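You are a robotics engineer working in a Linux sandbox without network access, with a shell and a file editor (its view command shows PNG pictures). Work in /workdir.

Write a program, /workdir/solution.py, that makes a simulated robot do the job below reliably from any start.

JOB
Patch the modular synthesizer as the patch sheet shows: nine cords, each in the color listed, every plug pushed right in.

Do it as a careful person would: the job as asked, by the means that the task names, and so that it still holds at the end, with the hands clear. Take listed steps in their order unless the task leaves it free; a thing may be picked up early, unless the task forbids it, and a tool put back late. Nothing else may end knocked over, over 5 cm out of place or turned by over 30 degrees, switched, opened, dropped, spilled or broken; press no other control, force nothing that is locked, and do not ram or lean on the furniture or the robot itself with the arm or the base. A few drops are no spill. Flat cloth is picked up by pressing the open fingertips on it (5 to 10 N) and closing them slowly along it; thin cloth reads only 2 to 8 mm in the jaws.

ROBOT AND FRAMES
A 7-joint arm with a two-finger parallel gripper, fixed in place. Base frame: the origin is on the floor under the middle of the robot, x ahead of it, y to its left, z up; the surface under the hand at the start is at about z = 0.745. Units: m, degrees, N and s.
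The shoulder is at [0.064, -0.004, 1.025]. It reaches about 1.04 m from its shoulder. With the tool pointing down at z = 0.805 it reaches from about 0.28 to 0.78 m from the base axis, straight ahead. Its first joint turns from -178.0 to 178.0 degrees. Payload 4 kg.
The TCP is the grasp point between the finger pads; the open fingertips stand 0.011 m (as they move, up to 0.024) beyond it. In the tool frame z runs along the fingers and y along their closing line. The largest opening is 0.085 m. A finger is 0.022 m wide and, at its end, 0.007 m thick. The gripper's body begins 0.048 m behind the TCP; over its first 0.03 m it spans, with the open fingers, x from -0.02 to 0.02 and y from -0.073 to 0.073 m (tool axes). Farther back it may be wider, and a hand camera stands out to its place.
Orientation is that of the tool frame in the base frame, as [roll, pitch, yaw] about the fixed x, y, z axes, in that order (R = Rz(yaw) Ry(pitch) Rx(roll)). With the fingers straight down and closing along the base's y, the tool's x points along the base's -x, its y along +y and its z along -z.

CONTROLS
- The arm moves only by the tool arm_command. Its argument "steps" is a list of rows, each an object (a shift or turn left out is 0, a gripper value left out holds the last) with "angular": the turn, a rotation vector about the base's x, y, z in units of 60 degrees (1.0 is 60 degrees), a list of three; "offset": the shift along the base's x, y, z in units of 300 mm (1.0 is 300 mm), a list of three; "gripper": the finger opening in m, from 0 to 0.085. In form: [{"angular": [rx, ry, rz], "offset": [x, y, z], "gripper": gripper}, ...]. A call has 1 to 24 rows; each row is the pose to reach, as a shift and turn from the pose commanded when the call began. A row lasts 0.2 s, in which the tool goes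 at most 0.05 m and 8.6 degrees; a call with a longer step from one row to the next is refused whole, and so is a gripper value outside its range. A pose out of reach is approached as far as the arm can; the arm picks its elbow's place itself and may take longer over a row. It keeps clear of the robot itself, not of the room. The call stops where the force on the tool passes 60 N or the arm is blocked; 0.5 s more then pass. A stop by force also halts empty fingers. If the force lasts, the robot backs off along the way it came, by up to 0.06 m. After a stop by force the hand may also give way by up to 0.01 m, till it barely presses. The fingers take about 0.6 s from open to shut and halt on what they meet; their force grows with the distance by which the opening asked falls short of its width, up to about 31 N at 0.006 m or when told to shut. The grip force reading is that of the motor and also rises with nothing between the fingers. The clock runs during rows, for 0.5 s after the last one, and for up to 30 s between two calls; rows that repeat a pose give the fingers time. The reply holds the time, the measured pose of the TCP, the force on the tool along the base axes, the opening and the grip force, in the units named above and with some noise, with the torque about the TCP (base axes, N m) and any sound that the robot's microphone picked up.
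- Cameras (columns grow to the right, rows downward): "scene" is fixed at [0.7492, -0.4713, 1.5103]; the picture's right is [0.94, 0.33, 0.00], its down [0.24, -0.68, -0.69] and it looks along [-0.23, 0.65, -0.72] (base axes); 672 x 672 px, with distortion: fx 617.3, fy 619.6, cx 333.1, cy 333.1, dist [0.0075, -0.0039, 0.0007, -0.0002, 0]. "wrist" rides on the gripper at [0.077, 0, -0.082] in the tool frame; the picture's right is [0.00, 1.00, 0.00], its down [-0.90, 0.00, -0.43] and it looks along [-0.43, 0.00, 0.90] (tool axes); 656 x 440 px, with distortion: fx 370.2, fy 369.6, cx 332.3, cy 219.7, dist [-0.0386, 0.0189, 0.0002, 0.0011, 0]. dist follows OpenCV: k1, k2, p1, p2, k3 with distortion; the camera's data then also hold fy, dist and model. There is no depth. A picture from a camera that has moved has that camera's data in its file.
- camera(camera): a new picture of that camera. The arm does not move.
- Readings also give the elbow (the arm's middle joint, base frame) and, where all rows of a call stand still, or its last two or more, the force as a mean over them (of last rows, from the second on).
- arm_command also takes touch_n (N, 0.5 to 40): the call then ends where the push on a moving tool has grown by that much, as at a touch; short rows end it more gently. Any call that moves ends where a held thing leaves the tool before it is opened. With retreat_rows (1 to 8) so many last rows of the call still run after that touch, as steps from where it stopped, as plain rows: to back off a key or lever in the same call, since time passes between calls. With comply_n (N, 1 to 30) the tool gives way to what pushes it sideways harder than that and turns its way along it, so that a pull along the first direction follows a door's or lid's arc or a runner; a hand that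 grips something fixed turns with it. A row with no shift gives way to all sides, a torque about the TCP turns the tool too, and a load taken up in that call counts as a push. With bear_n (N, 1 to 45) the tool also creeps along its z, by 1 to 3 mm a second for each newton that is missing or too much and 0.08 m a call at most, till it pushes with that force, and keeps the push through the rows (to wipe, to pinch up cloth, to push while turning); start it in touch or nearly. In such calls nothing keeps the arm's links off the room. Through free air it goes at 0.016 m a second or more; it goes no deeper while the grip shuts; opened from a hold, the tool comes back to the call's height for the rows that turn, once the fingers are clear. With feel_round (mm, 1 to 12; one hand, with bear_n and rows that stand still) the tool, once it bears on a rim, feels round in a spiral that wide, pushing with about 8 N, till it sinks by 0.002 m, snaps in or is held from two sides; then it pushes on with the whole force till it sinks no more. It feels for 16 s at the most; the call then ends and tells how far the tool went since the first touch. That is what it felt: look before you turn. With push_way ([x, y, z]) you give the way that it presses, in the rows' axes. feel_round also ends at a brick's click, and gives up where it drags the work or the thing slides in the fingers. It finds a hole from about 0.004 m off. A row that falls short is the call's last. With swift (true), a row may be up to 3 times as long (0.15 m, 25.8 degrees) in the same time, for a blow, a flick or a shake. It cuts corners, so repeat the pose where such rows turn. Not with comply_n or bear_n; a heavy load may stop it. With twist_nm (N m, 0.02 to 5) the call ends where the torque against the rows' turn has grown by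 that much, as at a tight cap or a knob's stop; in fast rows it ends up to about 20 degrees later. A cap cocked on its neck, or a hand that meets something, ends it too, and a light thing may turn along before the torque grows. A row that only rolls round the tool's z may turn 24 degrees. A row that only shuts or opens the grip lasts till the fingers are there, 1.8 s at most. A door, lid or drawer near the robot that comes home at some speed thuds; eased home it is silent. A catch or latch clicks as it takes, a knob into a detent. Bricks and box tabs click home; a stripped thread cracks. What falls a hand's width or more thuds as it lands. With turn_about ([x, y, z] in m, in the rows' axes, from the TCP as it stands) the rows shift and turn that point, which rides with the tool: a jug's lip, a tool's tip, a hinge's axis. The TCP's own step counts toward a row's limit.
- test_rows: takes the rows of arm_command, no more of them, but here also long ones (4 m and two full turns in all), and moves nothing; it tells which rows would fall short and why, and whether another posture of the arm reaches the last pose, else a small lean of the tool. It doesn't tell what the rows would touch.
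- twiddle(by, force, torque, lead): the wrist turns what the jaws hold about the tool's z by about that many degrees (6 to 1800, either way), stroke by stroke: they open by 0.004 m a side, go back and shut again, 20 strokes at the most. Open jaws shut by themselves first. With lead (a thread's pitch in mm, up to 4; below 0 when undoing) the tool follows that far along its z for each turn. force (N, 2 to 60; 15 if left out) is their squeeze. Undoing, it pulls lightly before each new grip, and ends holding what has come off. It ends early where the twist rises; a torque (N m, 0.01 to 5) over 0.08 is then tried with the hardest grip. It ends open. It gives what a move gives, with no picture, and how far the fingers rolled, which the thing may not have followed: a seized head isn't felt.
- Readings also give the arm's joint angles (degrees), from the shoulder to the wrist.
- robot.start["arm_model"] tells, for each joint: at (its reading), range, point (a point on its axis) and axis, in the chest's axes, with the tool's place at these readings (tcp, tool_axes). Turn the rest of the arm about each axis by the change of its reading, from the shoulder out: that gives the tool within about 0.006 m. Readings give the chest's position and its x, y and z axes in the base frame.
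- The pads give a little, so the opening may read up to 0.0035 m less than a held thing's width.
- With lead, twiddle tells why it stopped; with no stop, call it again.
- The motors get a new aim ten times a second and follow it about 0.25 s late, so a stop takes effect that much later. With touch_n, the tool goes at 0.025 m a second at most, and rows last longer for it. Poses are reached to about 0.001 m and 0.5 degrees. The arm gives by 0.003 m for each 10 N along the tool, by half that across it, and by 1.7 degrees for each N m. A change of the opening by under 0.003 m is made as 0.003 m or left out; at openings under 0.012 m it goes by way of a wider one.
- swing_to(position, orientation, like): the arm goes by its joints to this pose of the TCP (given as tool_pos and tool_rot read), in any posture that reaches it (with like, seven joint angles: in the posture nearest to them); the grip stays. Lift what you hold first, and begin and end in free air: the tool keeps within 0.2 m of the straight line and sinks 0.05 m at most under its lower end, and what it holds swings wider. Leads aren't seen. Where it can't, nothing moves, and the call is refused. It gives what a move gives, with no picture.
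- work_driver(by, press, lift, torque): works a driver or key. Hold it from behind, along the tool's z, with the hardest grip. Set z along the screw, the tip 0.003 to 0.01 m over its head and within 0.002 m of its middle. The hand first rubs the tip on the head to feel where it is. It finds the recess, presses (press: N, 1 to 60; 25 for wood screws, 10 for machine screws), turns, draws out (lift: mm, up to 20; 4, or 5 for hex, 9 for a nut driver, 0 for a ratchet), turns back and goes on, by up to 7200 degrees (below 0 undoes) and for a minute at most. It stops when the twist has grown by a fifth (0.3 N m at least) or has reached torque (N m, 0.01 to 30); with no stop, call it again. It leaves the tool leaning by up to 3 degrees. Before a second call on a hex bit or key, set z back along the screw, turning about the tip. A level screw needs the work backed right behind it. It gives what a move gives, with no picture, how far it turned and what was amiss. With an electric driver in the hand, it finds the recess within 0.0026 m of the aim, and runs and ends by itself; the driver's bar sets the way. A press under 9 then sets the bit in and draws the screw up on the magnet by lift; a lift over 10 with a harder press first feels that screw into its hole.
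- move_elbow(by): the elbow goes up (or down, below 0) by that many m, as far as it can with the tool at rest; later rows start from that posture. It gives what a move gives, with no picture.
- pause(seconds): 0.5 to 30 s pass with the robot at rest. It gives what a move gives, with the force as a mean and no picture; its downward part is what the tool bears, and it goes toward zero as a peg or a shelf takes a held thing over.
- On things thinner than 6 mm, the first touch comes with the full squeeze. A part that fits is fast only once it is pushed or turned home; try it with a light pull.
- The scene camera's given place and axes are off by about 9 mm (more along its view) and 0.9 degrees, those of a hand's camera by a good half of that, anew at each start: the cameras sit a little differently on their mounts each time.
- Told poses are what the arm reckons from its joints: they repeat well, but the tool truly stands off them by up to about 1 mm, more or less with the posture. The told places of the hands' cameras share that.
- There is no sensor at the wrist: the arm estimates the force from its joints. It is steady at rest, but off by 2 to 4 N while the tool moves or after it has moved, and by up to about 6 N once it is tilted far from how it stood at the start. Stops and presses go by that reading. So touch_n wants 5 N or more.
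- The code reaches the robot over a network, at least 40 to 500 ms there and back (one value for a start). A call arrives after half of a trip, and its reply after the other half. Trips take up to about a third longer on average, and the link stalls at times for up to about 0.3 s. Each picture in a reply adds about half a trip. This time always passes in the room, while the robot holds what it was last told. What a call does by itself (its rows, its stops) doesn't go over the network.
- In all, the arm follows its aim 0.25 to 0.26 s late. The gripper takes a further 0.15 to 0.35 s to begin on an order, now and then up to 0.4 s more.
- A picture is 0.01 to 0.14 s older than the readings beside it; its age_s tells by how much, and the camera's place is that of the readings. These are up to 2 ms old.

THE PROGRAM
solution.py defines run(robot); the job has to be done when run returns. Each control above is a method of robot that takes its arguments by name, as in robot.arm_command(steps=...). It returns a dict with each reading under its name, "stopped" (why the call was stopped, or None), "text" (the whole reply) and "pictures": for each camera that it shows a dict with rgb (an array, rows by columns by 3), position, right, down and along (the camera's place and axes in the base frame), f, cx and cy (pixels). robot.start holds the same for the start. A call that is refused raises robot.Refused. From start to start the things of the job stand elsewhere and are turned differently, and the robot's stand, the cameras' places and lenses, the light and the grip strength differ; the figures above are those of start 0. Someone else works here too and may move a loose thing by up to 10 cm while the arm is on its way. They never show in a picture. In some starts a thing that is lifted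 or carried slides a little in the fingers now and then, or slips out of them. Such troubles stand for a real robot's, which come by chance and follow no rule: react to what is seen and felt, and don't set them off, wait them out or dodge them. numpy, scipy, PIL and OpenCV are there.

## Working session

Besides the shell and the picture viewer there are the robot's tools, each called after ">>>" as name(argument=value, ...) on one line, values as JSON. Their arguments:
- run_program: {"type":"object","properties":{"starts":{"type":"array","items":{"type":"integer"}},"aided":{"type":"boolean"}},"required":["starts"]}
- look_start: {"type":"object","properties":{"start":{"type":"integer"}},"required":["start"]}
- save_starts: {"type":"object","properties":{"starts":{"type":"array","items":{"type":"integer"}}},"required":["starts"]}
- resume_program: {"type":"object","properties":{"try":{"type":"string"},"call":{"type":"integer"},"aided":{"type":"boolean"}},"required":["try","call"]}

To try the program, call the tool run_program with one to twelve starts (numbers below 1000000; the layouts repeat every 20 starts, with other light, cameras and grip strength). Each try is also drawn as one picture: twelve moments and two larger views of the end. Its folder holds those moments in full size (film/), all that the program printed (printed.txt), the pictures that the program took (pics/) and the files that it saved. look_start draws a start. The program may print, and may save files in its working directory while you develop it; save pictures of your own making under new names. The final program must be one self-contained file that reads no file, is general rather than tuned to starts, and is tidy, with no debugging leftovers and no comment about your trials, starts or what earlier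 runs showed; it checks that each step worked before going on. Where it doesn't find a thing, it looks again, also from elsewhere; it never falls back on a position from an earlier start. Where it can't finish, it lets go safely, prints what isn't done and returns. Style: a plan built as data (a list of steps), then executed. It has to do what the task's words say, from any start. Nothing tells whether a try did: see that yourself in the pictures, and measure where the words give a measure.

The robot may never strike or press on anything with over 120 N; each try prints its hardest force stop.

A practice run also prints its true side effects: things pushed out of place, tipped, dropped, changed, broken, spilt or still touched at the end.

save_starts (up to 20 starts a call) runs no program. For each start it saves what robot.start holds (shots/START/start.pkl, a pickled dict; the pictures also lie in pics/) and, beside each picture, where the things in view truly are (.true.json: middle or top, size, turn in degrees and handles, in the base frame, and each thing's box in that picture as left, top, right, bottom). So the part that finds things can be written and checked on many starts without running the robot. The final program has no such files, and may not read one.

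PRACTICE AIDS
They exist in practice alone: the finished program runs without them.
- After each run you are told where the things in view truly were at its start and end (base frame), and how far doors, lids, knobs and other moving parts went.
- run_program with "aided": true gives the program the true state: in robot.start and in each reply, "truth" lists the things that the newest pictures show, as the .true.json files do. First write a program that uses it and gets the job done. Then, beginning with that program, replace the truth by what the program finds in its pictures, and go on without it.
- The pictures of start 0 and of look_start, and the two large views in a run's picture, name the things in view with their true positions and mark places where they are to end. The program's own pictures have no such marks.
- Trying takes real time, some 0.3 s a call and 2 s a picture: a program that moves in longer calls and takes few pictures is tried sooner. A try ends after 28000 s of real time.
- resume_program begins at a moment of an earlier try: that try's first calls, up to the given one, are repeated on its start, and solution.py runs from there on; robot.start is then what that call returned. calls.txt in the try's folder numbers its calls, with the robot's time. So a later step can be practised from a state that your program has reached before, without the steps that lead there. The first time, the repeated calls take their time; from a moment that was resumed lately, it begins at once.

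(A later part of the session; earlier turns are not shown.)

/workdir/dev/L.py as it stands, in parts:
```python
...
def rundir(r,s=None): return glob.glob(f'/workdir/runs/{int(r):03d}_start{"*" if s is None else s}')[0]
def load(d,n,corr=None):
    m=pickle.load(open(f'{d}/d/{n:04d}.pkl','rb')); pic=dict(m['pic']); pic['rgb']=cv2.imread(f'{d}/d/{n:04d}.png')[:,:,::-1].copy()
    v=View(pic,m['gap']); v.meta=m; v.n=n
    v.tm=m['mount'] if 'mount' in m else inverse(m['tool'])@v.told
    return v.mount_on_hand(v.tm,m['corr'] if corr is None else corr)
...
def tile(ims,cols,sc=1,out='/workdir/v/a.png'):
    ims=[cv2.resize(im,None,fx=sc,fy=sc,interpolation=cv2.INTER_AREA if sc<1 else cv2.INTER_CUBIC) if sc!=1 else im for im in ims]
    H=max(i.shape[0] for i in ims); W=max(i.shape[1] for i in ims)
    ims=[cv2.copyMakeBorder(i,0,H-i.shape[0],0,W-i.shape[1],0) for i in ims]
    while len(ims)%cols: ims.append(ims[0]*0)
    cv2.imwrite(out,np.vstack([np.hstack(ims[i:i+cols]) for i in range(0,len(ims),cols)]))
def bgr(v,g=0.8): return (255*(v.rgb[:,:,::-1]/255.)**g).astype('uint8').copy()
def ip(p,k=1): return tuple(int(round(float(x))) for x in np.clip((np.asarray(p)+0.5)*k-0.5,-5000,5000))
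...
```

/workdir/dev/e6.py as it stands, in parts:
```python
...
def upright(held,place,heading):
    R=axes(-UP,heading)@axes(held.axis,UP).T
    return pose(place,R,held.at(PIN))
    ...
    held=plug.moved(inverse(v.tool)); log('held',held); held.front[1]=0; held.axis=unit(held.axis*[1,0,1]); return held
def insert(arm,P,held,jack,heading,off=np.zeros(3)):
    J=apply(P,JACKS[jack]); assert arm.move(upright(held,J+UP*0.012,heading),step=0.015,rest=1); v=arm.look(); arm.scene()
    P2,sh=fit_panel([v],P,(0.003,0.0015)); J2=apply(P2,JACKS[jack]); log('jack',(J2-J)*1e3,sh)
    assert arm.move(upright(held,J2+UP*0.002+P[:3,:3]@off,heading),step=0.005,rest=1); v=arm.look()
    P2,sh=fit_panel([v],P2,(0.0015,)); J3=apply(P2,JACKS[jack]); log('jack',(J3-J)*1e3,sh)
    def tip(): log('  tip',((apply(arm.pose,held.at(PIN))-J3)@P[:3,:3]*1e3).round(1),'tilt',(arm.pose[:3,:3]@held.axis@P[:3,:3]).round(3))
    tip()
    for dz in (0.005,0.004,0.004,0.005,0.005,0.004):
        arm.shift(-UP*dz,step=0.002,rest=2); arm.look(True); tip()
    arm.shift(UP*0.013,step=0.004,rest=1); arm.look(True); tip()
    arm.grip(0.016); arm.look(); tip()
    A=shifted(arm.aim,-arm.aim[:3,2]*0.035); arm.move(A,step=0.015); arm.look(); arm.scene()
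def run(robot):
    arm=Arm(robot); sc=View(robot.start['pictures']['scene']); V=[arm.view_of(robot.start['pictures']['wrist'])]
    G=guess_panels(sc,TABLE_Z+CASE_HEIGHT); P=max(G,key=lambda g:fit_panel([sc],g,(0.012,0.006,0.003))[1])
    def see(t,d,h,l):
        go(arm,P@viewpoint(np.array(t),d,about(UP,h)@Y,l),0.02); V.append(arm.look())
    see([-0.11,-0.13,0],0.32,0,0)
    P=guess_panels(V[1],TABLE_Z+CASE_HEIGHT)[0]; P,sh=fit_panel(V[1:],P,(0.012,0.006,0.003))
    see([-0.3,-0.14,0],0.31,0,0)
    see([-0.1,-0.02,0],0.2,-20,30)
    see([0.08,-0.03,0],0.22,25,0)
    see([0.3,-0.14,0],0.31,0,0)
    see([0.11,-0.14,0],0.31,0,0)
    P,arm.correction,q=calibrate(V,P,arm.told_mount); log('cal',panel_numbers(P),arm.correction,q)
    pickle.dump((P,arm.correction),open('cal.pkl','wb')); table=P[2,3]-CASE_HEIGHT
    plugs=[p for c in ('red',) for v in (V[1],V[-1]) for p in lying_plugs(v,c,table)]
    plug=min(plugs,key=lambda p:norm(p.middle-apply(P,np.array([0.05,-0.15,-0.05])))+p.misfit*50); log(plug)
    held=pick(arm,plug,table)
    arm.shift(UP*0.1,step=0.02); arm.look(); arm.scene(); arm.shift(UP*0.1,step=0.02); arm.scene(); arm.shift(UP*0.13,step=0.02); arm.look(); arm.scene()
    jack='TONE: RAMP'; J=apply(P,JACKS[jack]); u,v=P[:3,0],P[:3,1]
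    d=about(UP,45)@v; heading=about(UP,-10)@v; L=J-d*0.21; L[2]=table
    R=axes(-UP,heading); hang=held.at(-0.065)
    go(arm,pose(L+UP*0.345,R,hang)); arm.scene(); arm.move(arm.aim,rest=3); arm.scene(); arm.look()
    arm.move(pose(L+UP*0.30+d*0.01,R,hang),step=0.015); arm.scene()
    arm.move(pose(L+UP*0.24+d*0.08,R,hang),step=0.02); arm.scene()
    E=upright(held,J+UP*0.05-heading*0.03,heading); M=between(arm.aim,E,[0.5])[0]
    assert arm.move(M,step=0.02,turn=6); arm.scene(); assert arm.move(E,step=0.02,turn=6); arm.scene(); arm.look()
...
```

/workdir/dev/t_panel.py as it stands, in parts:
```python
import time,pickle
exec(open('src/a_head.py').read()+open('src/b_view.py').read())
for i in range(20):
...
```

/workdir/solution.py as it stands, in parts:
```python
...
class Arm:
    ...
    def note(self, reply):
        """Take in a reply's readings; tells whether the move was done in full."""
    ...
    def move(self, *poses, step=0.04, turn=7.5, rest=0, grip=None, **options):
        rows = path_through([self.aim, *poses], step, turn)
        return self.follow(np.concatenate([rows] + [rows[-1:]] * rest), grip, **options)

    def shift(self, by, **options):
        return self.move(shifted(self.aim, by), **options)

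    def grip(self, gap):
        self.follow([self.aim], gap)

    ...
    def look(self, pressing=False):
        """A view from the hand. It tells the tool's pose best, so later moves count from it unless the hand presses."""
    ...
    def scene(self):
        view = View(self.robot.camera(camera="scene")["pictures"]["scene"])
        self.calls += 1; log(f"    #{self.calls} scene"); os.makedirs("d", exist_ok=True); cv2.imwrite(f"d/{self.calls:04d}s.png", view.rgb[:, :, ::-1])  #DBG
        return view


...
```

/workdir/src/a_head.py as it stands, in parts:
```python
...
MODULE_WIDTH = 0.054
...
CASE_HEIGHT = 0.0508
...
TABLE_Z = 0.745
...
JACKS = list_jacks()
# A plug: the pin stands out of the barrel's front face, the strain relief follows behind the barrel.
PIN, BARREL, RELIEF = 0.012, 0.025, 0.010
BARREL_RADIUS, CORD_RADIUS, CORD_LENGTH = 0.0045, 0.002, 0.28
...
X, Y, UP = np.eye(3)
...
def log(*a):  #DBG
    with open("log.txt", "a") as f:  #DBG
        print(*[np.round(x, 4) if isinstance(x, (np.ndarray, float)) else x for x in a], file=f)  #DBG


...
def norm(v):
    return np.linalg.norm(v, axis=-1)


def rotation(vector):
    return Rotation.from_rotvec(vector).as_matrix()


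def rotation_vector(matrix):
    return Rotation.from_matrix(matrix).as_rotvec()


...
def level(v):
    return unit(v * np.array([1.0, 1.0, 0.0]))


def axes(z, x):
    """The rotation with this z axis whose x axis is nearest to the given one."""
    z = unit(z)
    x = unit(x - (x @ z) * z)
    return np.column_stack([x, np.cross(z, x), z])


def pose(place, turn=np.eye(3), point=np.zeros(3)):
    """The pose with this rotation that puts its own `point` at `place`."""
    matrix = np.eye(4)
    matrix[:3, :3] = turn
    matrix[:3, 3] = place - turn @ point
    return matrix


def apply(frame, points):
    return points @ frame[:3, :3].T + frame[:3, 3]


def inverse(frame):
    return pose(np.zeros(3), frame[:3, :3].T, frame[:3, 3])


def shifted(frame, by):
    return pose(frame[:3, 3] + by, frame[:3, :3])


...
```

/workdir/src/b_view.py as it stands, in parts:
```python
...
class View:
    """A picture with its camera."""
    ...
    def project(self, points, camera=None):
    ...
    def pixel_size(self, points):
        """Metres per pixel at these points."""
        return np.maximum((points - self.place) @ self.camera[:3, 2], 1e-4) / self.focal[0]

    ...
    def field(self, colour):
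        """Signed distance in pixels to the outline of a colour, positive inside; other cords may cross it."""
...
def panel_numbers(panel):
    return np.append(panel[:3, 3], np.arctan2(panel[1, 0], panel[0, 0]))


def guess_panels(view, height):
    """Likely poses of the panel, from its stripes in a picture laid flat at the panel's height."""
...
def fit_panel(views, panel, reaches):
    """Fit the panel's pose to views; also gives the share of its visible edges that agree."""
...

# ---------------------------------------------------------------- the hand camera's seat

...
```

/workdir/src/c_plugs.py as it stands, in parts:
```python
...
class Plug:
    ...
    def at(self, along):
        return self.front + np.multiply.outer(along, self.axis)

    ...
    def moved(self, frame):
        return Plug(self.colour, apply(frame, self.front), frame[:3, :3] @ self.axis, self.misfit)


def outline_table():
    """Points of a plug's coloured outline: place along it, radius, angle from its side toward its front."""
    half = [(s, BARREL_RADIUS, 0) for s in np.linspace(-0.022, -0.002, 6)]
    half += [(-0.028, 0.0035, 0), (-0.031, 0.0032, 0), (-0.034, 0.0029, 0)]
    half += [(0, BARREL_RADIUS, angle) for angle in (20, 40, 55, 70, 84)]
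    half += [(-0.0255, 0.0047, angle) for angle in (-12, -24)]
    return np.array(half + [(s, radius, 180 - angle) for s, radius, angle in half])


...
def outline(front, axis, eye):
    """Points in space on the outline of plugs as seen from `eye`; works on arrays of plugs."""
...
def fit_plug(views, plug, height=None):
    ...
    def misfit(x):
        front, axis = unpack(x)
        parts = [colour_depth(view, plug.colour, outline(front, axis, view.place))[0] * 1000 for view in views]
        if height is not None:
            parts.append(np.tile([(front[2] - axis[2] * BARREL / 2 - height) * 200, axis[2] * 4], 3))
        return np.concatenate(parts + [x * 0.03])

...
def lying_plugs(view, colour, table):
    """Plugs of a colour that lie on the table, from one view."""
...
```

```bash
cd /workdir && cut -c1-260 runs/008_start3/log.txt | tail -3; grep -v scene runs/008_start14/log.txt | cut -c1-200 | tail -n +18; CROP=150,100,620,520 python3 dev/m.py 8 14 4 0.5 $(grep scene runs/008_start14/log.txt | sed 's/ *#//;s/ .*//')
```

```text
    #4 look [-0.2  0.4 -0.5] [-0.2  0.2 -0. ]
go [-54.  39.  -2. 145. -12. -64.  -1.] [-5.6197] [ -68.   42.  -20.  149.  160.   68. -168.] [-7.4775]
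swing refused it found no way there; nothing moved
    #12 rows6 t=21.0 w=17 [0.4658, 0.1845, 0.9925] [-0.6  0.5  0.5] F [0.9, 0.9, 0.2] 0.0199 [-20  12 -42 113  -5  35  30]
    #13 look [-0.2  0.4  0.3] [-0.   0.1 -0.1]
cal [ 0.5095  0.3847  0.7951 -0.7695] [ 0.0036 -0.0006 -0.0079 -0.0003 -0.0053  0.0029] 0.9091
Plug(colour='red', front=array([0.46157672, 0.22259636, 0.74890537]), axis=array([-0.69256707,  0.72134401,  0.00369757]), misfit=0.00038546903119949095)
go [ 27.  34.   0.  99.   1.  47. -73.] [70.4461] [ 23.  34.  -5.  99.   4.  47. -77.] [63.034]
    #14 rows14 t=25.4 w=21 [0.476, 0.2073, 0.8483] [ 0.1 -0.4 -0.2] F [-0.8, 0.5, 0.4] 0.0171 [ 28  34   3 100  -1  46 -71]
    #15 look [ 0.2 -0.6 -0.4] [ 0.1 -0.2  0.1]
close Plug(colour='red', front=array([0.46085139, 0.22242447, 0.74801228]), axis=array([-0.70596382,  0.70622433, -0.05350028]), misfit=0.0002511452256551647)
    #16 rows5 t=27.2 w=23 [0.4777, 0.2066, 0.8075] [0.2 0.8 0.8] F [-0.2, 0.0, 0.9] 0.0171 [  6  48 -11  89 -17  59 -48]
    #17 look [0.3 0.3 0.3] [-0.3 -0.2 -0.1]
stereo Plug(colour='red', front=array([0.46115163, 0.22205635, 0.74822003]), axis=array([-0.69865418,  0.70177757, -0.13925006]), misfit=0.0001865287014762761)
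flat Plug(colour='red', front=array([0.4609667 , 0.22224385, 0.74808615]), axis=array([-0.70162044,  0.70414687, -0.10911441]), misfit=0.00019162952915942495)
    #18 rows4 t=28.8 w=25 [0.4758, 0.2067, 0.7731] [-0.8  0.1  0. ] F [-0.6, 0.5, 0.0] 0.0171 [  7  50 -10  91 -16  53 -48]
    #19 look [-0.5 -0.6 -0.4] [0.  0.1 0. ]
    #21 rows1 t=30.3 w=28 [0.476, 0.2067, 0.7734] [-0.1  0.8  0.7] F [-0.6, 0.4, 0.2] 0.0092 [  7  50 -10  91 -16  53 -48]
    #22 look [0.1 0.1 0.3] [ 0. -0. -0.]
held Plug(colour='red', front=array([-0.01030655, -0.00061339,  0.03176201]), axis=array([-8.65170703e-01, -4.53724551e-04,  5.01477266e-01]), misfit=0.00019162952915942495)
    #23 rows5 t=32.1 w=31 [0.4761, 0.2064, 0.8733] [-0.2  0.3  0.3] F [-0.7, -0.1, 0.1] 0.0092 [  8  40  -9  88 -16  66 -52]
    #24 look [ 0.4 -0.1 -0.1] [0. 0. 0.]
    #26 rows5 t=34.0 w=36 [0.4762, 0.2062, 0.9736] [-0.5  0.2  0.7] F [-0.7, 0.8, -1.8] 0.0092 [  8  33  -9  80 -16  80 -56]
    #28 rows7 t=36.1 w=40 [0.4763, 0.2068, 1.1034] [-0.4  0.8  0.5] F [-0.3, 0.4, -1.5] 0.0092 [  7  30 -11  62 -16 100 -64]
    #29 look [-0.1 -0.  -0.2] [ 0.  0. -0.]
go [21. 17.  0. 78.  0. 85. 15.] [32.3719] [  4.  19. -25.  78.   8.  85.   8.] [16.3378]
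    #31 rows13 t=39.6 w=48 [0.4655, 0.1581, 1.0892] [-0.5  0.9  0.7] F [0.0, 1.2, 0.8] 0.0092 [  5  19 -24  78   8  85   8]
    #33 rows4 t=41.2 w=51 [0.4656, 0.1582, 1.089] [-0.4  1.   0.5] F [0.0, 1.2, 0.8] 0.0092 [  5  19 -24  78   8  85   8]
    #35 look [0.1 1.  0.5] [-0.3 -0.1  0.1]
    #36 rows4 t=42.9 w=55 [0.4651, 0.1676, 1.0425] [-0.7  0.4 -1. ] F [0.2, 0.0, 1.8] 0.0092 [  5  20 -24  84   8  77   6]
    #38 rows5 t=44.6 w=58 [0.4642, 0.2376, 0.9826] [-0.5  0.4 -0.9] F [0.4, 0.0, 1.1] 0.0092 [ 15  27 -24  86  11  70  -4]
    #40 rows5 t=46.5 w=62 [0.4592, 0.299, 0.9354] [-0.8 -0.6 -0.4] F [0.4, 2.1, 0.9] 0.0092 [ 22  18 -19 118  25  16 -25]
    #42 rows5 t=48.9 w=67 [0.4571, 0.3626, 0.8833] [-0.4 -0.9 -0.2] F [0.3, 2.9, -0.5] 0.0092 [ 70  42  29 140   1 -56 -22]
    #44 look [-0.8 -1.2 -0.5] [0.2 0.1 0.2]
    #45 rows5 t=50.8 w=71 [0.4821, 0.3812, 0.8454] [ 0.3  0.1 -0.1] F [-1.1, 1.9, 0.3] 0.0092 [ 67  49  27 134   0 -58 -24]
    #46 look [ 0.3 -0.2 -0. ] [0.2 0.2 0.2]
jack [-0.0704 -0.2105  0.3707] 0.9956
    #48 rows3 t=52.3 w=75 [0.4812, 0.3818, 0.8361] [-0.5  1.   0.2] F [0.5, 3.1, 0.4] 0.0092 [ 68  51  27 134  -2 -59 -23]
    #49 look [-0.6  0.7 -0. ] [-0.3 -0.3 -0.3]
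jack [-0.1046 -0.1283 -0.0203] 0.9913
  tip [-0.4  0.1  2.4] tilt [ 0.008  0.    -1.   ]
    #50 rows5 t=54.1 w=77 [0.4814, 0.3819, 0.8332] [0.3 0.3 2.4] F [-1.8, 1.7, 3.4] 0.0092 [ 68  52  27 134  -2 -60 -24]
    #51 look [0.2 0.4 2.4] [ 0.2 -0.2 -0. ]
  tip [-0.6  0.6 -0.1] tilt [ 0.007  0.005 -1.   ]
    #52 rows5 t=55.8 w=80 [0.4827, 0.383, 0.8328] [1.6 1.4 6. ] F [-1.7, 1.9, 9.2] 0.0092 [ 68  52  26 134  -3 -61 -24]
    #53 look [1.4 1.2 5.8] [ 0.6 -0.6  0. ]
  tip [-0.3  2.5 -0.5] tilt [ 0.007  0.015 -1.   ]
    #54 rows5 t=57.5 w=83 [0.484, 0.3841, 0.832] [2.9 2.5 9.2] F [-0.7, 3.5, 12.9] 0.0092 [ 67  53  26 134  -3 -62 -24]
    #55 look [2.8 2.4 9.4] [ 1.  -0.9  0. ]
  tip [-0.2  4.6 -0.7] tilt [ 0.007  0.024 -1.   ]
    #56 rows5 t=59.3 w=86 [0.4862, 0.3858, 0.8309] [ 5.1  4.2 13.1] F [2.0, 3.6, 17.4] 0.0092 [ 67  54  26 134  -3 -63 -24]
    #57 look [ 4.7  4.2 13.1] [ 1.4 -1.4 -0. ]
  tip [-0.   7.6 -1.7] tilt [ 0.008  0.035 -0.999]
    #58 rows5 t=61.0 w=88 [0.4882, 0.3874, 0.8293] [ 7.1  5.8 16.5] F [4.6, 4.6, 22.4] 0.0092 [ 67  54  26 133  -4 -64 -24]
    #59 look [ 7.   5.7 16.5] [ 1.8 -1.8 -0.1]
  tip [ 0.7 10.7 -3. ] tilt [ 0.008  0.045 -0.999]
    #60 rows5 t=62.8 w=91 [0.4893, 0.3882, 0.827] [ 8.2  6.6 18.2] F [5.9, 6.8, 24.2] 0.0092 [ 67  55  26 133  -4 -64 -24]
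    #61 look [ 8.1  6.4 18.3] [ 2.1 -2.1 -0.1]
  tip [ 0.9 12.2 -5.2] tilt [ 0.009  0.052 -0.999]
    #62 rows5 t=64.5 w=93 [0.4846, 0.3844, 0.8273] [3.5 2.8 5.5] F [3.2, 4.2, 7.9] 0.0092 [ 68  54  27 134  -3 -62 -24]
    #63 look [3.4 2.7 5.7] [ 0.8 -0.7  0. ]
  tip [ 0.1  5.1 -5.5] tilt [ 0.008  0.019 -1.   ]
    #64 rows1 t=66.2 w=96 [0.4846, 0.3844, 0.8273] [3.5 2.8 5.5] F [0.6, 2.1, 0.0] 0.016 [ 68  54  27 134  -3 -62 -24]
    #65 look [3.4 2.7 5.6] [ 0.8 -0.7  0. ]
  tip [ 0.1  5.1 -5.6] tilt [ 0.008  0.019 -1.   ]
    #66 rows3 t=67.6 w=97 [0.4564, 0.3636, 0.8397] [-3.2 -2.9 -4.7] F [-0.4, 1.8, -0.1] 0.016 [ 69  50  26 140  -3 -64 -24]
    #67 look [-3.2 -3.3 -4.7] [-0.7  0.9 -0. ]
    #69 rows10 t=71.5 w=100 [0.4283, 0.2486, 0.9704] [0.2 0.4 0. ] F [-0.2, 1.4, -1.1] 0.016 [-24  21 -67 117  31  32 -15]
    #70 look [ 0.4  0.7 -0.1] [-0.  -0.3 -0.3]
    #72 rows3 t=73.1 w=102 [0.5152, 0.1649, 0.9695] [ 0.5 -0.5 -0.8] F [0.0, 0.6, -0.1] 0.016 [-36  31 -68 108  32  38   1]
    #73 look [ 0.7 -0.3 -0.9] [0.1 0.1 0.1]
after [-0.0086 -0.1912 -0.05  ] [-0.931   0.3384 -0.1364] 0.0003
after [ 0.1081 -0.1193 -0.0475] [ 0.0982 -0.9948  0.0282] 0.0006
```

View /workdir/v/a.png

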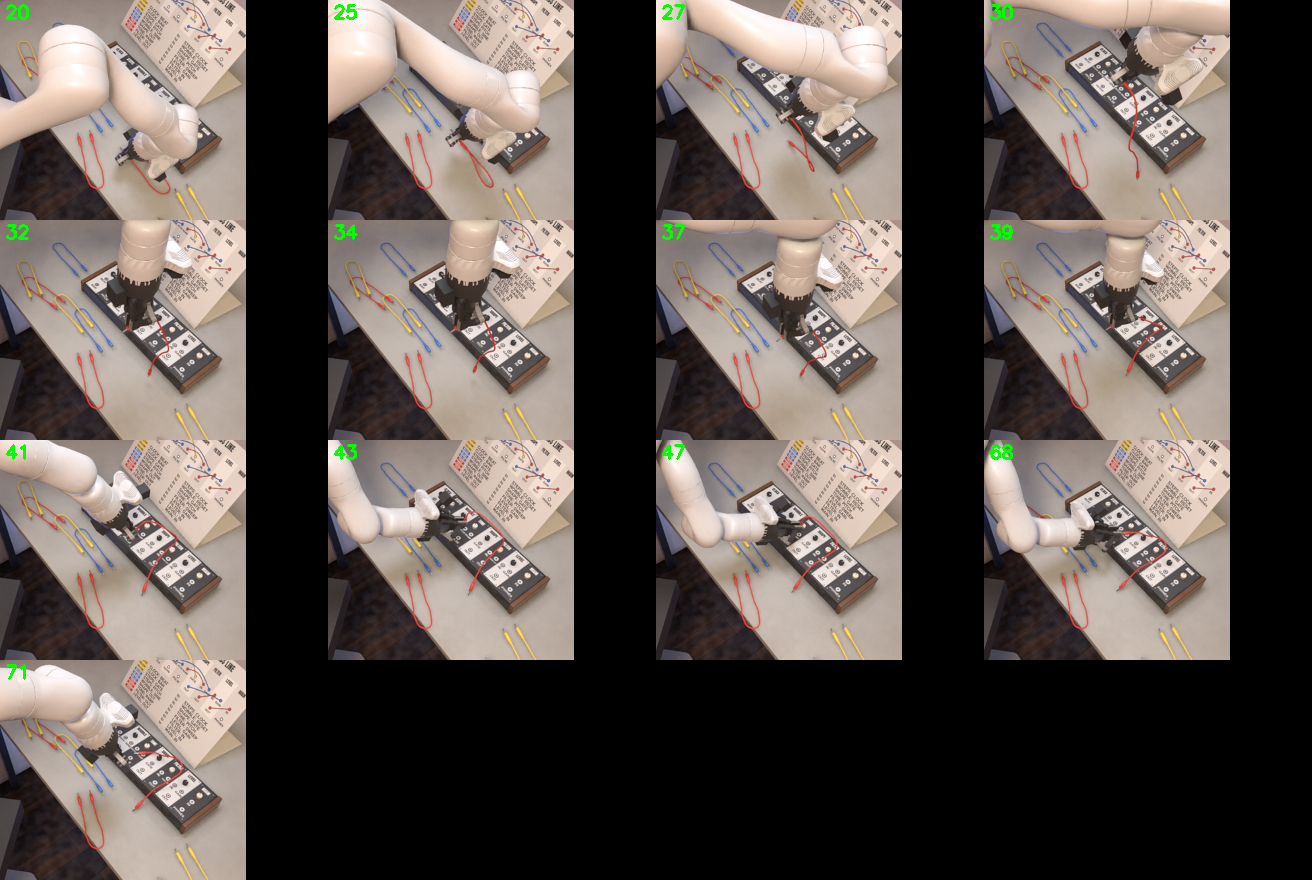

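```bash
cd /workdir && grep -E "tip|jack|held|flat|stereo|after" runs/008_start0/log.txt | cut -c1-170; WCROP=232,150,432,370 python3 dev/m.py 8 14 5 1.35 19 22 29 46 49 51 53 57 61 65 && cp v/a.png v/b.png; WCROP=232,150,432,370 python3 dev/m.py 8 0 5 1.35 19 22 29 46 49 51 53 57 61 65; python3 -c "
import cv2,numpy as np;cv2.imwrite('v/a.png',np.vstack([cv2.imread('v/b.png'),cv2.imread('v/a.png')]))"
```

```text
stereo Plug(colour='red', front=array([0.593622  , 0.15092534, 0.74898567]), axis=array([-0.83191733,  0.53521537, -0.14648572]), misfit=0.00018791715009183413)
flat Plug(colour='red', front=array([0.59329097, 0.15113927, 0.74870622]), axis=array([-0.83672363,  0.53795024, -0.10248466]), misfit=0.00020408414033792367)
held Plug(colour='red', front=array([-0.0098157 ,  0.00027354,  0.03149262]), axis=array([-0.867524  , -0.00198793,  0.49739136]), misfit=0.00020408414033792367)
jack [-0.2248 -0.2052  0.3704] 0.7411
jack [-0.098  -0.1597 -0.0831] 0.7389
  tip [-0.5  0.3  2.2] tilt [-0.002 -0.002 -1.   ]
  tip [-0.2  0.8  0.3] tilt [-0.001  0.004 -1.   ]
  tip [-0.1  2.1  0. ] tilt [ 0.001  0.011 -1.   ]
  tip [ 0.2  4.2 -0.4] tilt [ 0.002  0.022 -1.   ]
  tip [ 0.9  6.9 -1.2] tilt [ 0.004  0.032 -0.999]
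  tip [ 1.3  9.8 -3. ] tilt [ 0.004  0.041 -0.999]
  tip [ 1.6 11.2 -4.7] tilt [ 0.006  0.046 -0.999]
  tip [ 0.4  4.8 -4. ] tilt [ 0.002  0.019 -1.   ]
  tip [ 0.4  4.6 -4. ] tilt [ 0.002  0.019 -1.   ]
after [ 0.246  -0.1937 -0.0475] [-0.8181 -0.574   0.0352] 0.0003
after [ 0.1169 -0.1257 -0.0479] [ 0.0199 -0.9998 -0.0051] 0.0006
```

View /workdir/v/a.png

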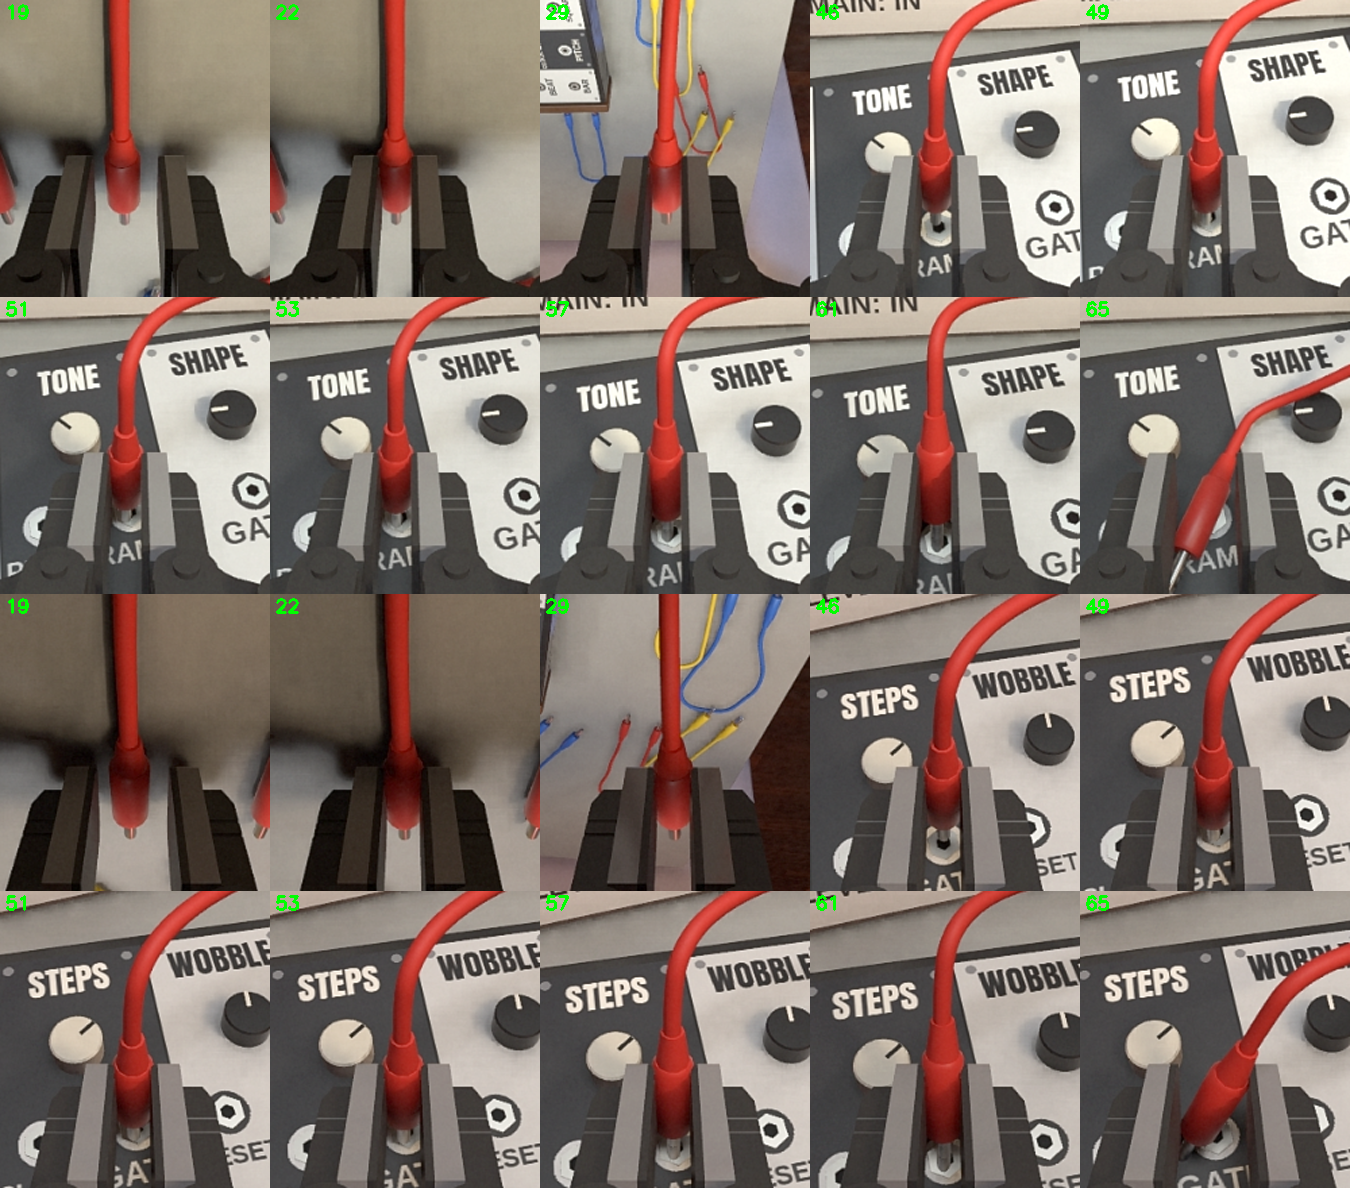

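```bash
cd /workdir/dev && cat >> L.py <<'EOF'
def zoom(v,centre,half,k,plugs=(),colour=None,g=0.8):
    x,y=np.round(v.project(centre)).astype(int); hx,hy=half if isinstance(half,tuple) else (half,half); x=int(np.clip(x,hx,v.rgb.shape[1]-hx)); y=int(np.clip(y,hy,v.rgb.shape[0]-hy))
    im=cv2.resize(bgr(v,g)[y-hy:y+hy,x-hx:x+hx],None,fx=k,fy=k,interpolation=cv2.INTER_CUBIC); o=np.array([x-hx,y-hy])
    if colour:
        f=cv2.resize(v.field(colour)[y-hy:y+hy,x-hx:x+hx],None,fx=k,fy=k,interpolation=cv2.INTER_LINEAR)
        cs,_=cv2.findContours((f>0).astype('uint8'),cv2.RETR_LIST,cv2.CHAIN_APPROX_NONE); cv2.drawContours(im,cs,-1,(255,255,0),1)
    for p in plugs:
        for q in v.project(outline(p.front,p.axis,v.place)): cv2.circle(im,ip(q-o,k),2,(0,255,0),-1)
        cv2.circle(im,ip(v.project(p.at(PIN))-o,k),3,(0,255,255),1)
    cv2.putText(im,str(getattr(v,'n','')),(3,14),0,.5,(255,255,255),1)
    zoom.o=o
    return im
EOF
cat > t8.py <<'EOF'
from L import *
ims=[]
for s in (14,0):
    d=rundir(8,s); P,c=pickle.load(open(d+'/cal.pkl','rb')); table=P[2,3]-CASE_HEIGHT
    v1,v2,v3,v4,v5=[load(d,n) for n in (15,17,19,22,46)]
    p=min(lying_plugs(v1,'red',table),key=lambda p:norm(v1.project(p.middle)-v1.centre)); print(p, table)
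    p=Plug('red',p.middle*[1,1,0]+UP*(table+0.0045)+level(p.axis)*0.0125,level(p.axis))
    h=p.moved(inverse(v4.tool)); print(h)
    ims+=[zoom(v1,p.middle,(33,55),4,[p],'red'),zoom(v2,p.middle,(33,55),4,[p],'red'),zoom(v3,p.middle,(33,55),4,[p],'red'),zoom(v4,p.middle,(33,55),4,[p],'red'),zoom(v5,h.moved(v5.tool).middle,(33,55),4,[h.moved(v5.tool)],'red')]
tile(ims,5)
EOF
python3 t8.py
```

```text
Plug(colour='red', front=array([0.4609, 0.2224, 0.748 ]), axis=array([-0.706 ,  0.7062, -0.0535]), misfit=0.0002511452256551647) 0.7443346780977692
Plug(colour='red', front=array([-0.0108, -0.0007,  0.0312]), axis=array([-0.9147,  0.0012,  0.4041]), misfit=0.0)
Plug(colour='red', front=array([0.5927, 0.1516, 0.7474]), axis=array([-0.8403,  0.5359, -0.0818]), misfit=0.00023613161978672877) 0.7439370476374038
Plug(colour='red', front=array([-0.0104,  0.0002,  0.0321]), axis=array([-0.9139,  0.0021,  0.4059]), misfit=0.0)
```

View /workdir/v/a.png

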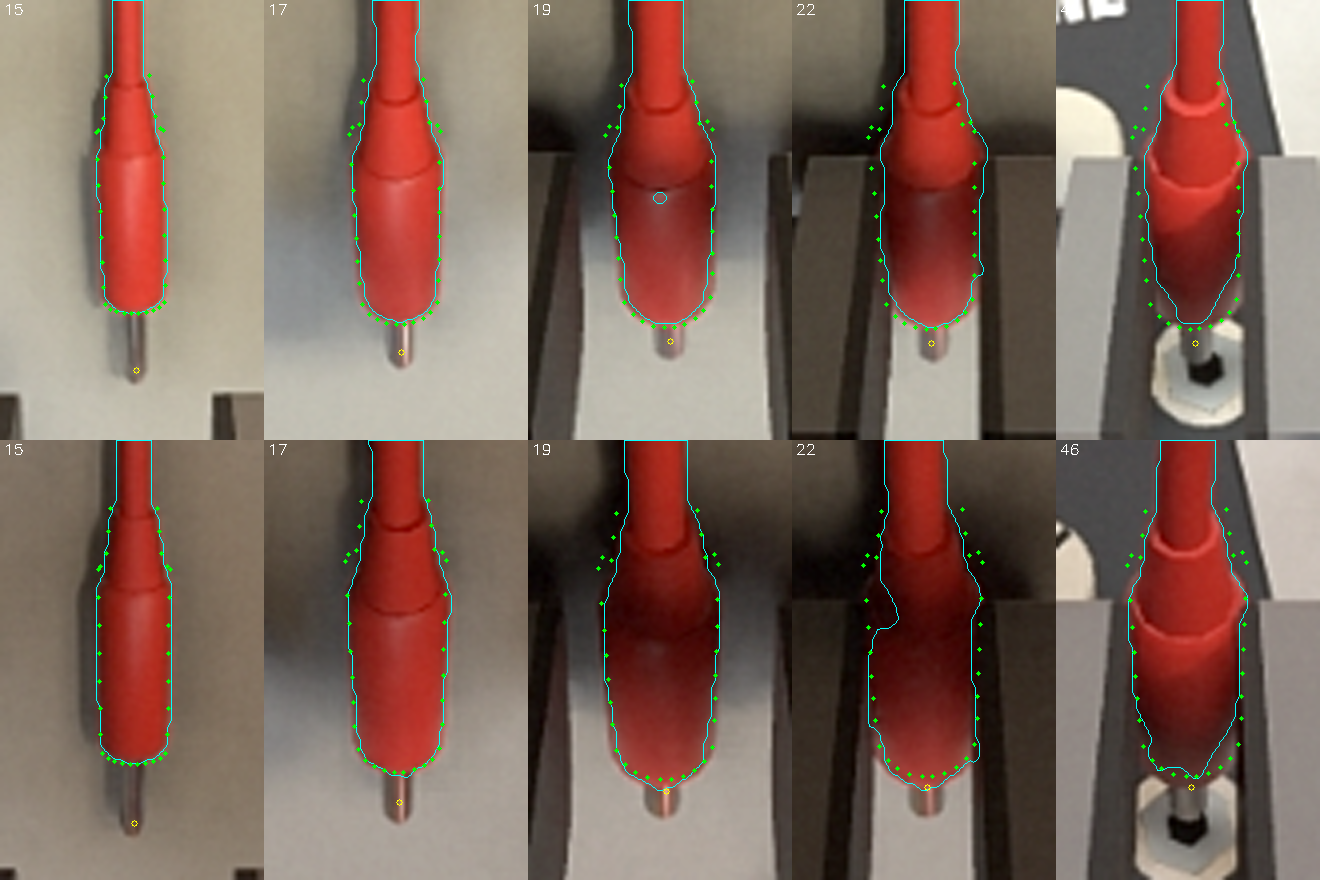

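```bash
cd /workdir/dev && cat > t9.py <<'EOF'
from L import *
from scipy.optimize import least_squares
# hand-picked along the centre line in the 4x zooms (rows): relief end arc, barrel rear arc, front arc, pin tip
for s,rows in ((14,[[86,156,313,384],[103,179,323,368],[114,190,326,359]]),(0,[[79,152,324,396],[90,175,334,383],[112,197,349,377]])):
    d=rundir(8,s); P,c=pickle.load(open(d+'/cal.pkl','rb')); table=P[2,3]-CASE_HEIGHT
    V=[load(d,n) for n in (15,17,19)]; v1=V[0]
    p=min(lying_plugs(v1,'red',table),key=lambda p:norm(v1.project(p.middle)-v1.centre))
    p=Plug('red',p.middle*[1,1,0]+UP*(table+0.0045)+level(p.axis)*0.0125,level(p.axis))
    ys=[]
    for v,r in zip(V,rows):
        zoom(v,p.middle,(33,55),4); ys.append((np.array(r)+0.5)/4-0.5+zoom.o[1])
    ys=np.array(ys)
    for k in range(4):
        def f(x):
            q=p.at(x[0])+UP*x[1]
            return [v.project(q)[1]+(0.00175/v.pixel_size(q) if k==3 else 0)-y for v,y in zip(V,ys[:,k])]
        r=least_squares(f,[0,0],x_scale=1e-3); print(s,k,(r.x*1e3).round(1),r.fun.round(2),'z',(p.front[2]+r.x[1]).round(4))
EOF
python3 t9.py; grep -h "tip\|F " ../runs/006_start2/printed.txt | cut -c1-150 | head -30; cat e4.py
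```

```text
14 0 [-33.5   2.7] [-0.05  0.14 -0.09] z 0.7516
14 1 [-23.9   3.9] [-0.04  0.11 -0.07] z 0.7527
14 2 [0.  4.3] [-0.02  0.06 -0.04] z 0.7532
14 3 [12.5 -0.1] [ 0.01 -0.03  0.02] z 0.7487
0 0 [-33.8   3.3] [ 0.04 -0.08  0.05] z 0.7518
0 1 [-24.7   4.8] [ 0.11 -0.24  0.14] z 0.7532
0 2 [-0.8  5.6] [-0.24  0.6  -0.36] z 0.754
0 3 [11.3  1.1] [ 0.04 -0.1   0.06] z 0.7496
def run(robot):
    a=A(robot); a.say=lambda *k:None
    z0=a.p[2]; p0=a.p.copy()
    def rep(tag):
        r=a.r; ex=[l for l in r['text'].split('\n') if 'sound' in l or 'click' in l or 'hear' in l or 'stop' in l]
        print(tag,'cmd %.1f'%((a.p[2]-z0)*1e3),'at',np.round((np.array(r['tool_pos'])-p0)*1e3,1),r['wrist_force'],r['ft_torque'],r['finger_gap'],*ex)
    for k in range(13):
        a.move(a.p-UP*0.002,hold=1); rep('dn')
        if a.r['wrist_force'][2]>35: break
    a.pic()
    for k in range(12):
        a.move(a.p+UP*0.002,hold=1); rep('up')
    a.pic()
```

```bash
cd /workdir && python3 - <<'EOF'
s=open('src/c_plugs.py').read()
a=s.index('    half = [(s, BARREL_RADIUS, 0)'); b=s.index('    return np.array(half +')
s=s[:a]+'''    half = [(s, BARREL_RADIUS, 0) for s in np.linspace(-0.023, -0.002, 7)]
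    half += [(-0.027, 0.0036, 0), (-0.03, 0.0032, 0), (-0.033, 0.0027, 0)]
    half += [(0, BARREL_RADIUS, angle) for angle in (20, 40, 55, 70, 84)]
'''+s[b:]
s=s.replace('''            parts.append(np.tile([(front[2] - axis[2] * BARREL / 2 - height) * 200, axis[2] * 4], 3))''','''            parts.append(np.tile([(front[2] - axis[2] * BARREL / 2 - height) * 200, axis[2] * 100], 3))''')
open('src/c_plugs.py','w').write(s)
s=open('src/a_head.py').read()
s=s.replace('PIN, BARREL, RELIEF = 0.012, 0.025, 0.010','PIN, BARREL, RELIEF = 0.0123, 0.024, 0.010')
open('src/a_head.py','w').write(s)
s=open('src/b_view.py').read()
a=s.index('# ---------------------------------------------------------------- the hand camera')
s=s[:a]+'''def find_panel(view, guesses=None):
    """The best fit of the panel to one view, and its share of agreeing edges; the stripes repeat, so neighbours are tried."""
    guesses = guess_panels(view, TABLE_Z + CASE_HEIGHT) if guesses is None else guesses
    fits = [fit_panel([view], shifted(guess, guess[:3, 0] * 2 * MODULE_WIDTH * k), (0.012, 0.006, 0.003))
            for guess in guesses for k in (0, -1, 1)]
    return max(fits, key=lambda fit: fit[1], default=(None, 0.0))


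'''+s[a:]
open('src/b_view.py','w').write(s)
e=open('dev/e6.py').read()
a=e.index('def insert'); b=e.index('def run')
e=e[:a]+'''def insert(arm,P,held,jack,heading):
    J=apply(P,JACKS[jack]); assert arm.move(upright(held,J+UP*0.016,heading),step=0.015,rest=1); v=arm.look(); arm.scene()
    P2,sh=fit_panel([v],P,(0.003,0.0015)); J=apply(P2,JACKS[jack]); log('jack',sh)
    assert arm.move(upright(held,J+UP*0.008,heading),step=0.005); arm.note(arm.reply); raw=arm.pose; v=arm.look(); off=v.tool@inverse(raw)
    P2,sh=fit_panel([v],P2,(0.0015,)); J=apply(P2,JACKS[jack]); R=upright(held,J,heading)[:3,:3]; F=axes(UP,np.cross(heading,UP))
    def state():
        T=off@arm.pose; return T,apply(T,held.at(PIN))-J
    def down(dz,o,ff=0):
        T,t=state() if not arm.fresh else (arm.pose,apply(arm.pose,held.at(PIN))-J); arm.fresh=False
        corr=(o-t)*[1,1,0]; w=rotation_vector(R@T[:3,:3].T)
        tip=apply(arm.aim,held.at(PIN)); arm.move(pose(tip+corr*0.8-UP*dz-heading*ff*dz,rotation(w*0.7)@arm.aim[:3,:3],held.at(PIN)))
        T,t=state(); return t@F*1e3,(t+J-apply(arm.aim,held.at(PIN)))@F*1e3
    arm.fresh=True
    for ox,oy in ((0,0),(0,0.8),(0,-0.8),(0,1.5),(0,-1.5),(0.8,0),(-0.8,0),(1.4,0),(-1.4,0)):
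        o=F@np.array([ox,oy,0])*1e-3; out=[]
        for dz in (0.003,0.002,0.002,0.002,0.002,0.0015,0.0015):
            t,df=down(dz,o); out.append(f'({t[0]:.1f},{t[1]:.1f},{t[2]:.1f}|{df[2]:.1f}|{arm.force[2]:.0f})')
            if df[2]>3.2: break
        log('probe',ox,oy,*out); arm.look(True)
        arm.move(upright(held,J+UP*0.0075+o,heading),step=0.004); arm.look(True); arm.note(arm.reply)
    o=np.zeros(3)
    for k in range(18):
        t,df=down(0.002,o); log('push',t.round(1),df.round(1),arm.force)
        if arm.force[2]>24: break
    arm.look(True)
    for k in range(3): t,df=down(-0.004,o); log('push',t.round(1),df.round(1),arm.force)
    arm.grip(0.016); arm.look(True)
    A=shifted(arm.aim,-arm.aim[:3,2]*0.035); arm.move(A,step=0.015); arm.look(); arm.scene()
'''+e[b:]
e=e.replace("G=guess_panels(sc,TABLE_Z+CASE_HEIGHT); P=max(G,key=lambda g:fit_panel([sc],g,(0.012,0.006,0.003))[1])","P,sh=find_panel(sc)").replace("P=guess_panels(V[1],TABLE_Z+CASE_HEIGHT)[0]; P,sh=fit_panel(V[1:],P,(0.012,0.006,0.003))","P,sh=find_panel(V[1],[P]); log(sh)").replace("see([-0.1,-0.02,0],0.2,-20,30)","see([-0.1,0.0,0],0.2,-20,10)")
e=e.replace("arm.shift(UP*0.1,step=0.02); arm.look(); arm.scene(); arm.shift(UP*0.1,step=0.02); arm.scene();","arm.shift(UP*0.1,step=0.02); arm.look(); arm.shift(UP*0.1,step=0.02);")
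open('dev/e7.py','w').write(e)
EOF
cat src/*.py dev/e7.py > solution.py; cd dev; cat > t10.py <<'EOF'
from L import *
for s in range(20):
    st=pickle.load(open(f'/workdir/shots/{s}/start.pkl','rb')); sc=View(st['pictures']['scene']); t=time.time()
    G=guess_panels(sc,TABLE_Z+CASE_HEIGHT); F=[fit_panel([sc], shifted(g, g[:3, 0] * 2 * MODULE_WIDTH * k), (0.012, 0.006, 0.003)) for g in G[:1] for k in (0,-1,1)]
    P,sh=find_panel(sc,G); print(s,panel_numbers(P),round(sh,2),[round(f[1],2) for f in F],'%.1f'%(time.time()-t))
EOF
python3 t10.py | sed 's/np.float64//g'
```

```text
0 [ 0.6514  0.2614  0.7816 -0.8443] 0.99 [(0.99), (0.6), (0.59)] 0.4
1 [ 0.6768  0.3207  0.8183 -0.8744] 0.96 [(0.96), (0.58), (0.57)] 0.4
2 [ 0.5911  0.2592  0.784  -0.6559] 1.0 [(1.0), (0.63), (0.6)] 0.4
3 [ 0.2707 -0.5694  0.8003 -2.3649] 1.0 [(1.0), (0.61), (0.61)] 0.4
4 [ 0.662   0.337   0.7954 -0.8767] 1.0 [(1.0), (0.6), (0.6)] 0.4
5 [ 0.6018  0.378   0.799  -0.8046] 1.0 [(1.0), (0.63), (0.6)] 0.4
6 [ 0.6076  0.2293  0.8083 -0.8046] 1.0 [(1.0), (0.6), (0.62)] 0.4
7 [ 0.5952  0.3736  0.8127 -0.8191] 0.99 [(0.99), (0.62), (0.6)] 0.4
8 [ 0.6667  0.3173  0.7775 -0.792 ] 0.84 [(0.84), (0.52), (0.58)] 0.4
9 [ 0.6311  0.1876  0.7956 -0.8267] 0.98 [(0.98), (0.6), (0.57)] 0.4
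10 [ 0.6152  0.3998  0.7908 -0.7421] 1.0 [(1.0), (0.61), (0.61)] 0.4
11 [ 0.5683  0.3217  0.7924 -0.765 ] 1.0 [(1.0), (0.6), (0.6)] 0.4
12 [ 0.5732  0.3054  0.8002 -0.7945] 1.0 [(1.0), (0.62), (0.6)] 0.4
13 [ 0.6873 -0.145   0.7753 -1.5546] 0.99 [(0.99), (0.6), (0.61)] 0.4
14 [ 0.5045  0.3893  0.7968 -0.7682] 1.0 [(1.0), (0.61), (0.6)] 0.4
15 [ 0.6557  0.3798  0.7773 -0.8411] 0.99 [(0.99), (0.59), (0.6)] 0.4
16 [ 0.6485  0.3636  0.802  -0.8198] 1.0 [(1.0), (0.61), (0.61)] 0.4
17 [ 0.6358  0.3838  0.765  -0.8326] 0.98 [(0.98), (0.6), (0.6)] 0.4
18 [ 0.6083  0.3394  0.8187 -0.7474] 0.99 [(0.99), (0.59), (0.6)] 0.4
19 [ 0.6304  0.1743  0.7841 -0.8667] 1.0 [(1.0), (0.6), (0.59)] 0.4
```

>>> run_program(starts=[0,14])

```text
start 0: the program ran to its end; ended at 163 s after 168 calls; force stops 0; side effects: none; picture: runs/009_start0/film.png
truly, at the start (base frame, m): yellow synth cord middle [0.27, 0.367, 0.747]; yellow synth plug middle [0.295, 0.274, 0.75], turned 25.0 degrees; yellow synth plug middle [0.326, 0.29, 0.75], turned 112.0 degrees; yellow synth cord middle [0.453, 0.229, 0.748]; yellow synth plug middle [0.529, 0.167, 0.75], turned 75.0 degrees; yellow synth plug middle [0.538, 0.202, 0.75], turned -106.0 degrees; yellow synth cord middle [0.819, -0.081, 0.748]; yellow synth plug middle [0.734, -0.036, 0.75], turned 52.0 degrees; yellow synth plug middle [0.756, -0.008, 0.75], turned -132.0 degrees; blue synth cord middle [0.372, 0.238, 0.748]; blue synth plug middle [0.427, 0.162, 0.75], turned -133.0 degrees; blue synth plug middle [0.451, 0.188, 0.75], turned 45.0 degrees; blue synth cord middle [0.771, -0.142, 0.747]; blue synth plug middle [0.692, -0.088, 0.75], turned 132.0 degrees; blue synth plug middle [0.718, -0.063, 0.75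], turned 120.0 degrees; blue synth cord middle [0.361, 0.526, 0.748]
truly, at the end (base frame, m): yellow synth cord middle [0.27, 0.367, 0.747]; yellow synth plug middle [0.295, 0.274, 0.75], turned 25.0 degrees; yellow synth plug middle [0.326, 0.29, 0.75], turned 112.0 degrees; yellow synth cord middle [0.453, 0.229, 0.748]; yellow synth plug middle [0.529, 0.167, 0.75], turned 75.0 degrees; yellow synth plug middle [0.538, 0.202, 0.75], turned -106.0 degrees; yellow synth cord middle [0.819, -0.081, 0.748]; yellow synth plug middle [0.734, -0.036, 0.75], turned 52.0 degrees; yellow synth plug middle [0.756, -0.008, 0.75], turned -132.0 degrees; blue synth cord middle [0.372, 0.238, 0.748]; blue synth plug middle [0.427, 0.162, 0.75], turned -133.0 degrees; blue synth plug middle [0.451, 0.188, 0.75], turned 45.0 degrees; blue synth cord middle [0.771, -0.142, 0.747]; blue synth plug middle [0.692, -0.088, 0.75], turned 132.0 degrees; blue synth plug middle [0.718, -0.063, 0.75], turned 120.0 degrees; red synth cord middle [0.692, 0.212, 0.824]

start 14: the program ran to its end; ended at 138 s after 166 calls; force stops 0; side effects: none; picture: runs/009_start14/film.png
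truly, at the start (base frame, m): yellow synth cord middle [0.102, 0.541, 0.749]; yellow synth plug middle [0.133, 0.452, 0.75], turned -13.0 degrees; yellow synth plug middle [0.166, 0.468, 0.75], turned -36.0 degrees; yellow synth cord middle [0.268, 0.42, 0.749]; yellow synth plug middle [0.321, 0.341, 0.75], turned -136.0 degrees; yellow synth plug middle [0.347, 0.365, 0.75], turned -93.0 degrees; yellow synth cord middle [0.687, 0.039, 0.748]; yellow synth plug middle [0.622, 0.111, 0.75], turned 32.0 degrees; yellow synth plug middle [0.653, 0.129, 0.75], turned -154.0 degrees; blue synth cord middle [0.34, 0.368, 0.748]; blue synth plug middle [0.387, 0.283, 0.75], turned -141.0 degrees; blue synth plug middle [0.415, 0.306, 0.75], turned 40.0 degrees; blue synth cord middle [0.65, -0.043, 0.748]; blue synth plug middle [0.565, 0.002, 0.75], turned 53.0 degrees; blue synth plug middle [0.588, 0.03, 0.75], turned 51.0 degrees; blue synth cord middle [0.212, 0.649, 0.748]
truly, at the end (base frame, m): yellow synth cord middle [0.102, 0.541, 0.749]; yellow synth plug middle [0.133, 0.452, 0.75], turned -13.0 degrees; yellow synth plug middle [0.166, 0.468, 0.75], turned -36.0 degrees; yellow synth cord middle [0.268, 0.42, 0.749]; yellow synth plug middle [0.321, 0.341, 0.75], turned -136.0 degrees; yellow synth plug middle [0.347, 0.365, 0.75], turned -93.0 degrees; yellow synth cord middle [0.687, 0.039, 0.748]; yellow synth plug middle [0.622, 0.111, 0.75], turned 32.0 degrees; yellow synth plug middle [0.653, 0.129, 0.75], turned -154.0 degrees; blue synth cord middle [0.34, 0.368, 0.748]; blue synth plug middle [0.387, 0.283, 0.75], turned -141.0 degrees; blue synth plug middle [0.415, 0.306, 0.75], turned 40.0 degrees; blue synth cord middle [0.65, -0.043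, 0.748]; blue synth plug middle [0.565, 0.002, 0.75], turned 53.0 degrees; blue synth plug middle [0.588, 0.03, 0.75], turned 51.0 degrees; red synth cord middle [0.553, 0.332, 0.836]
```

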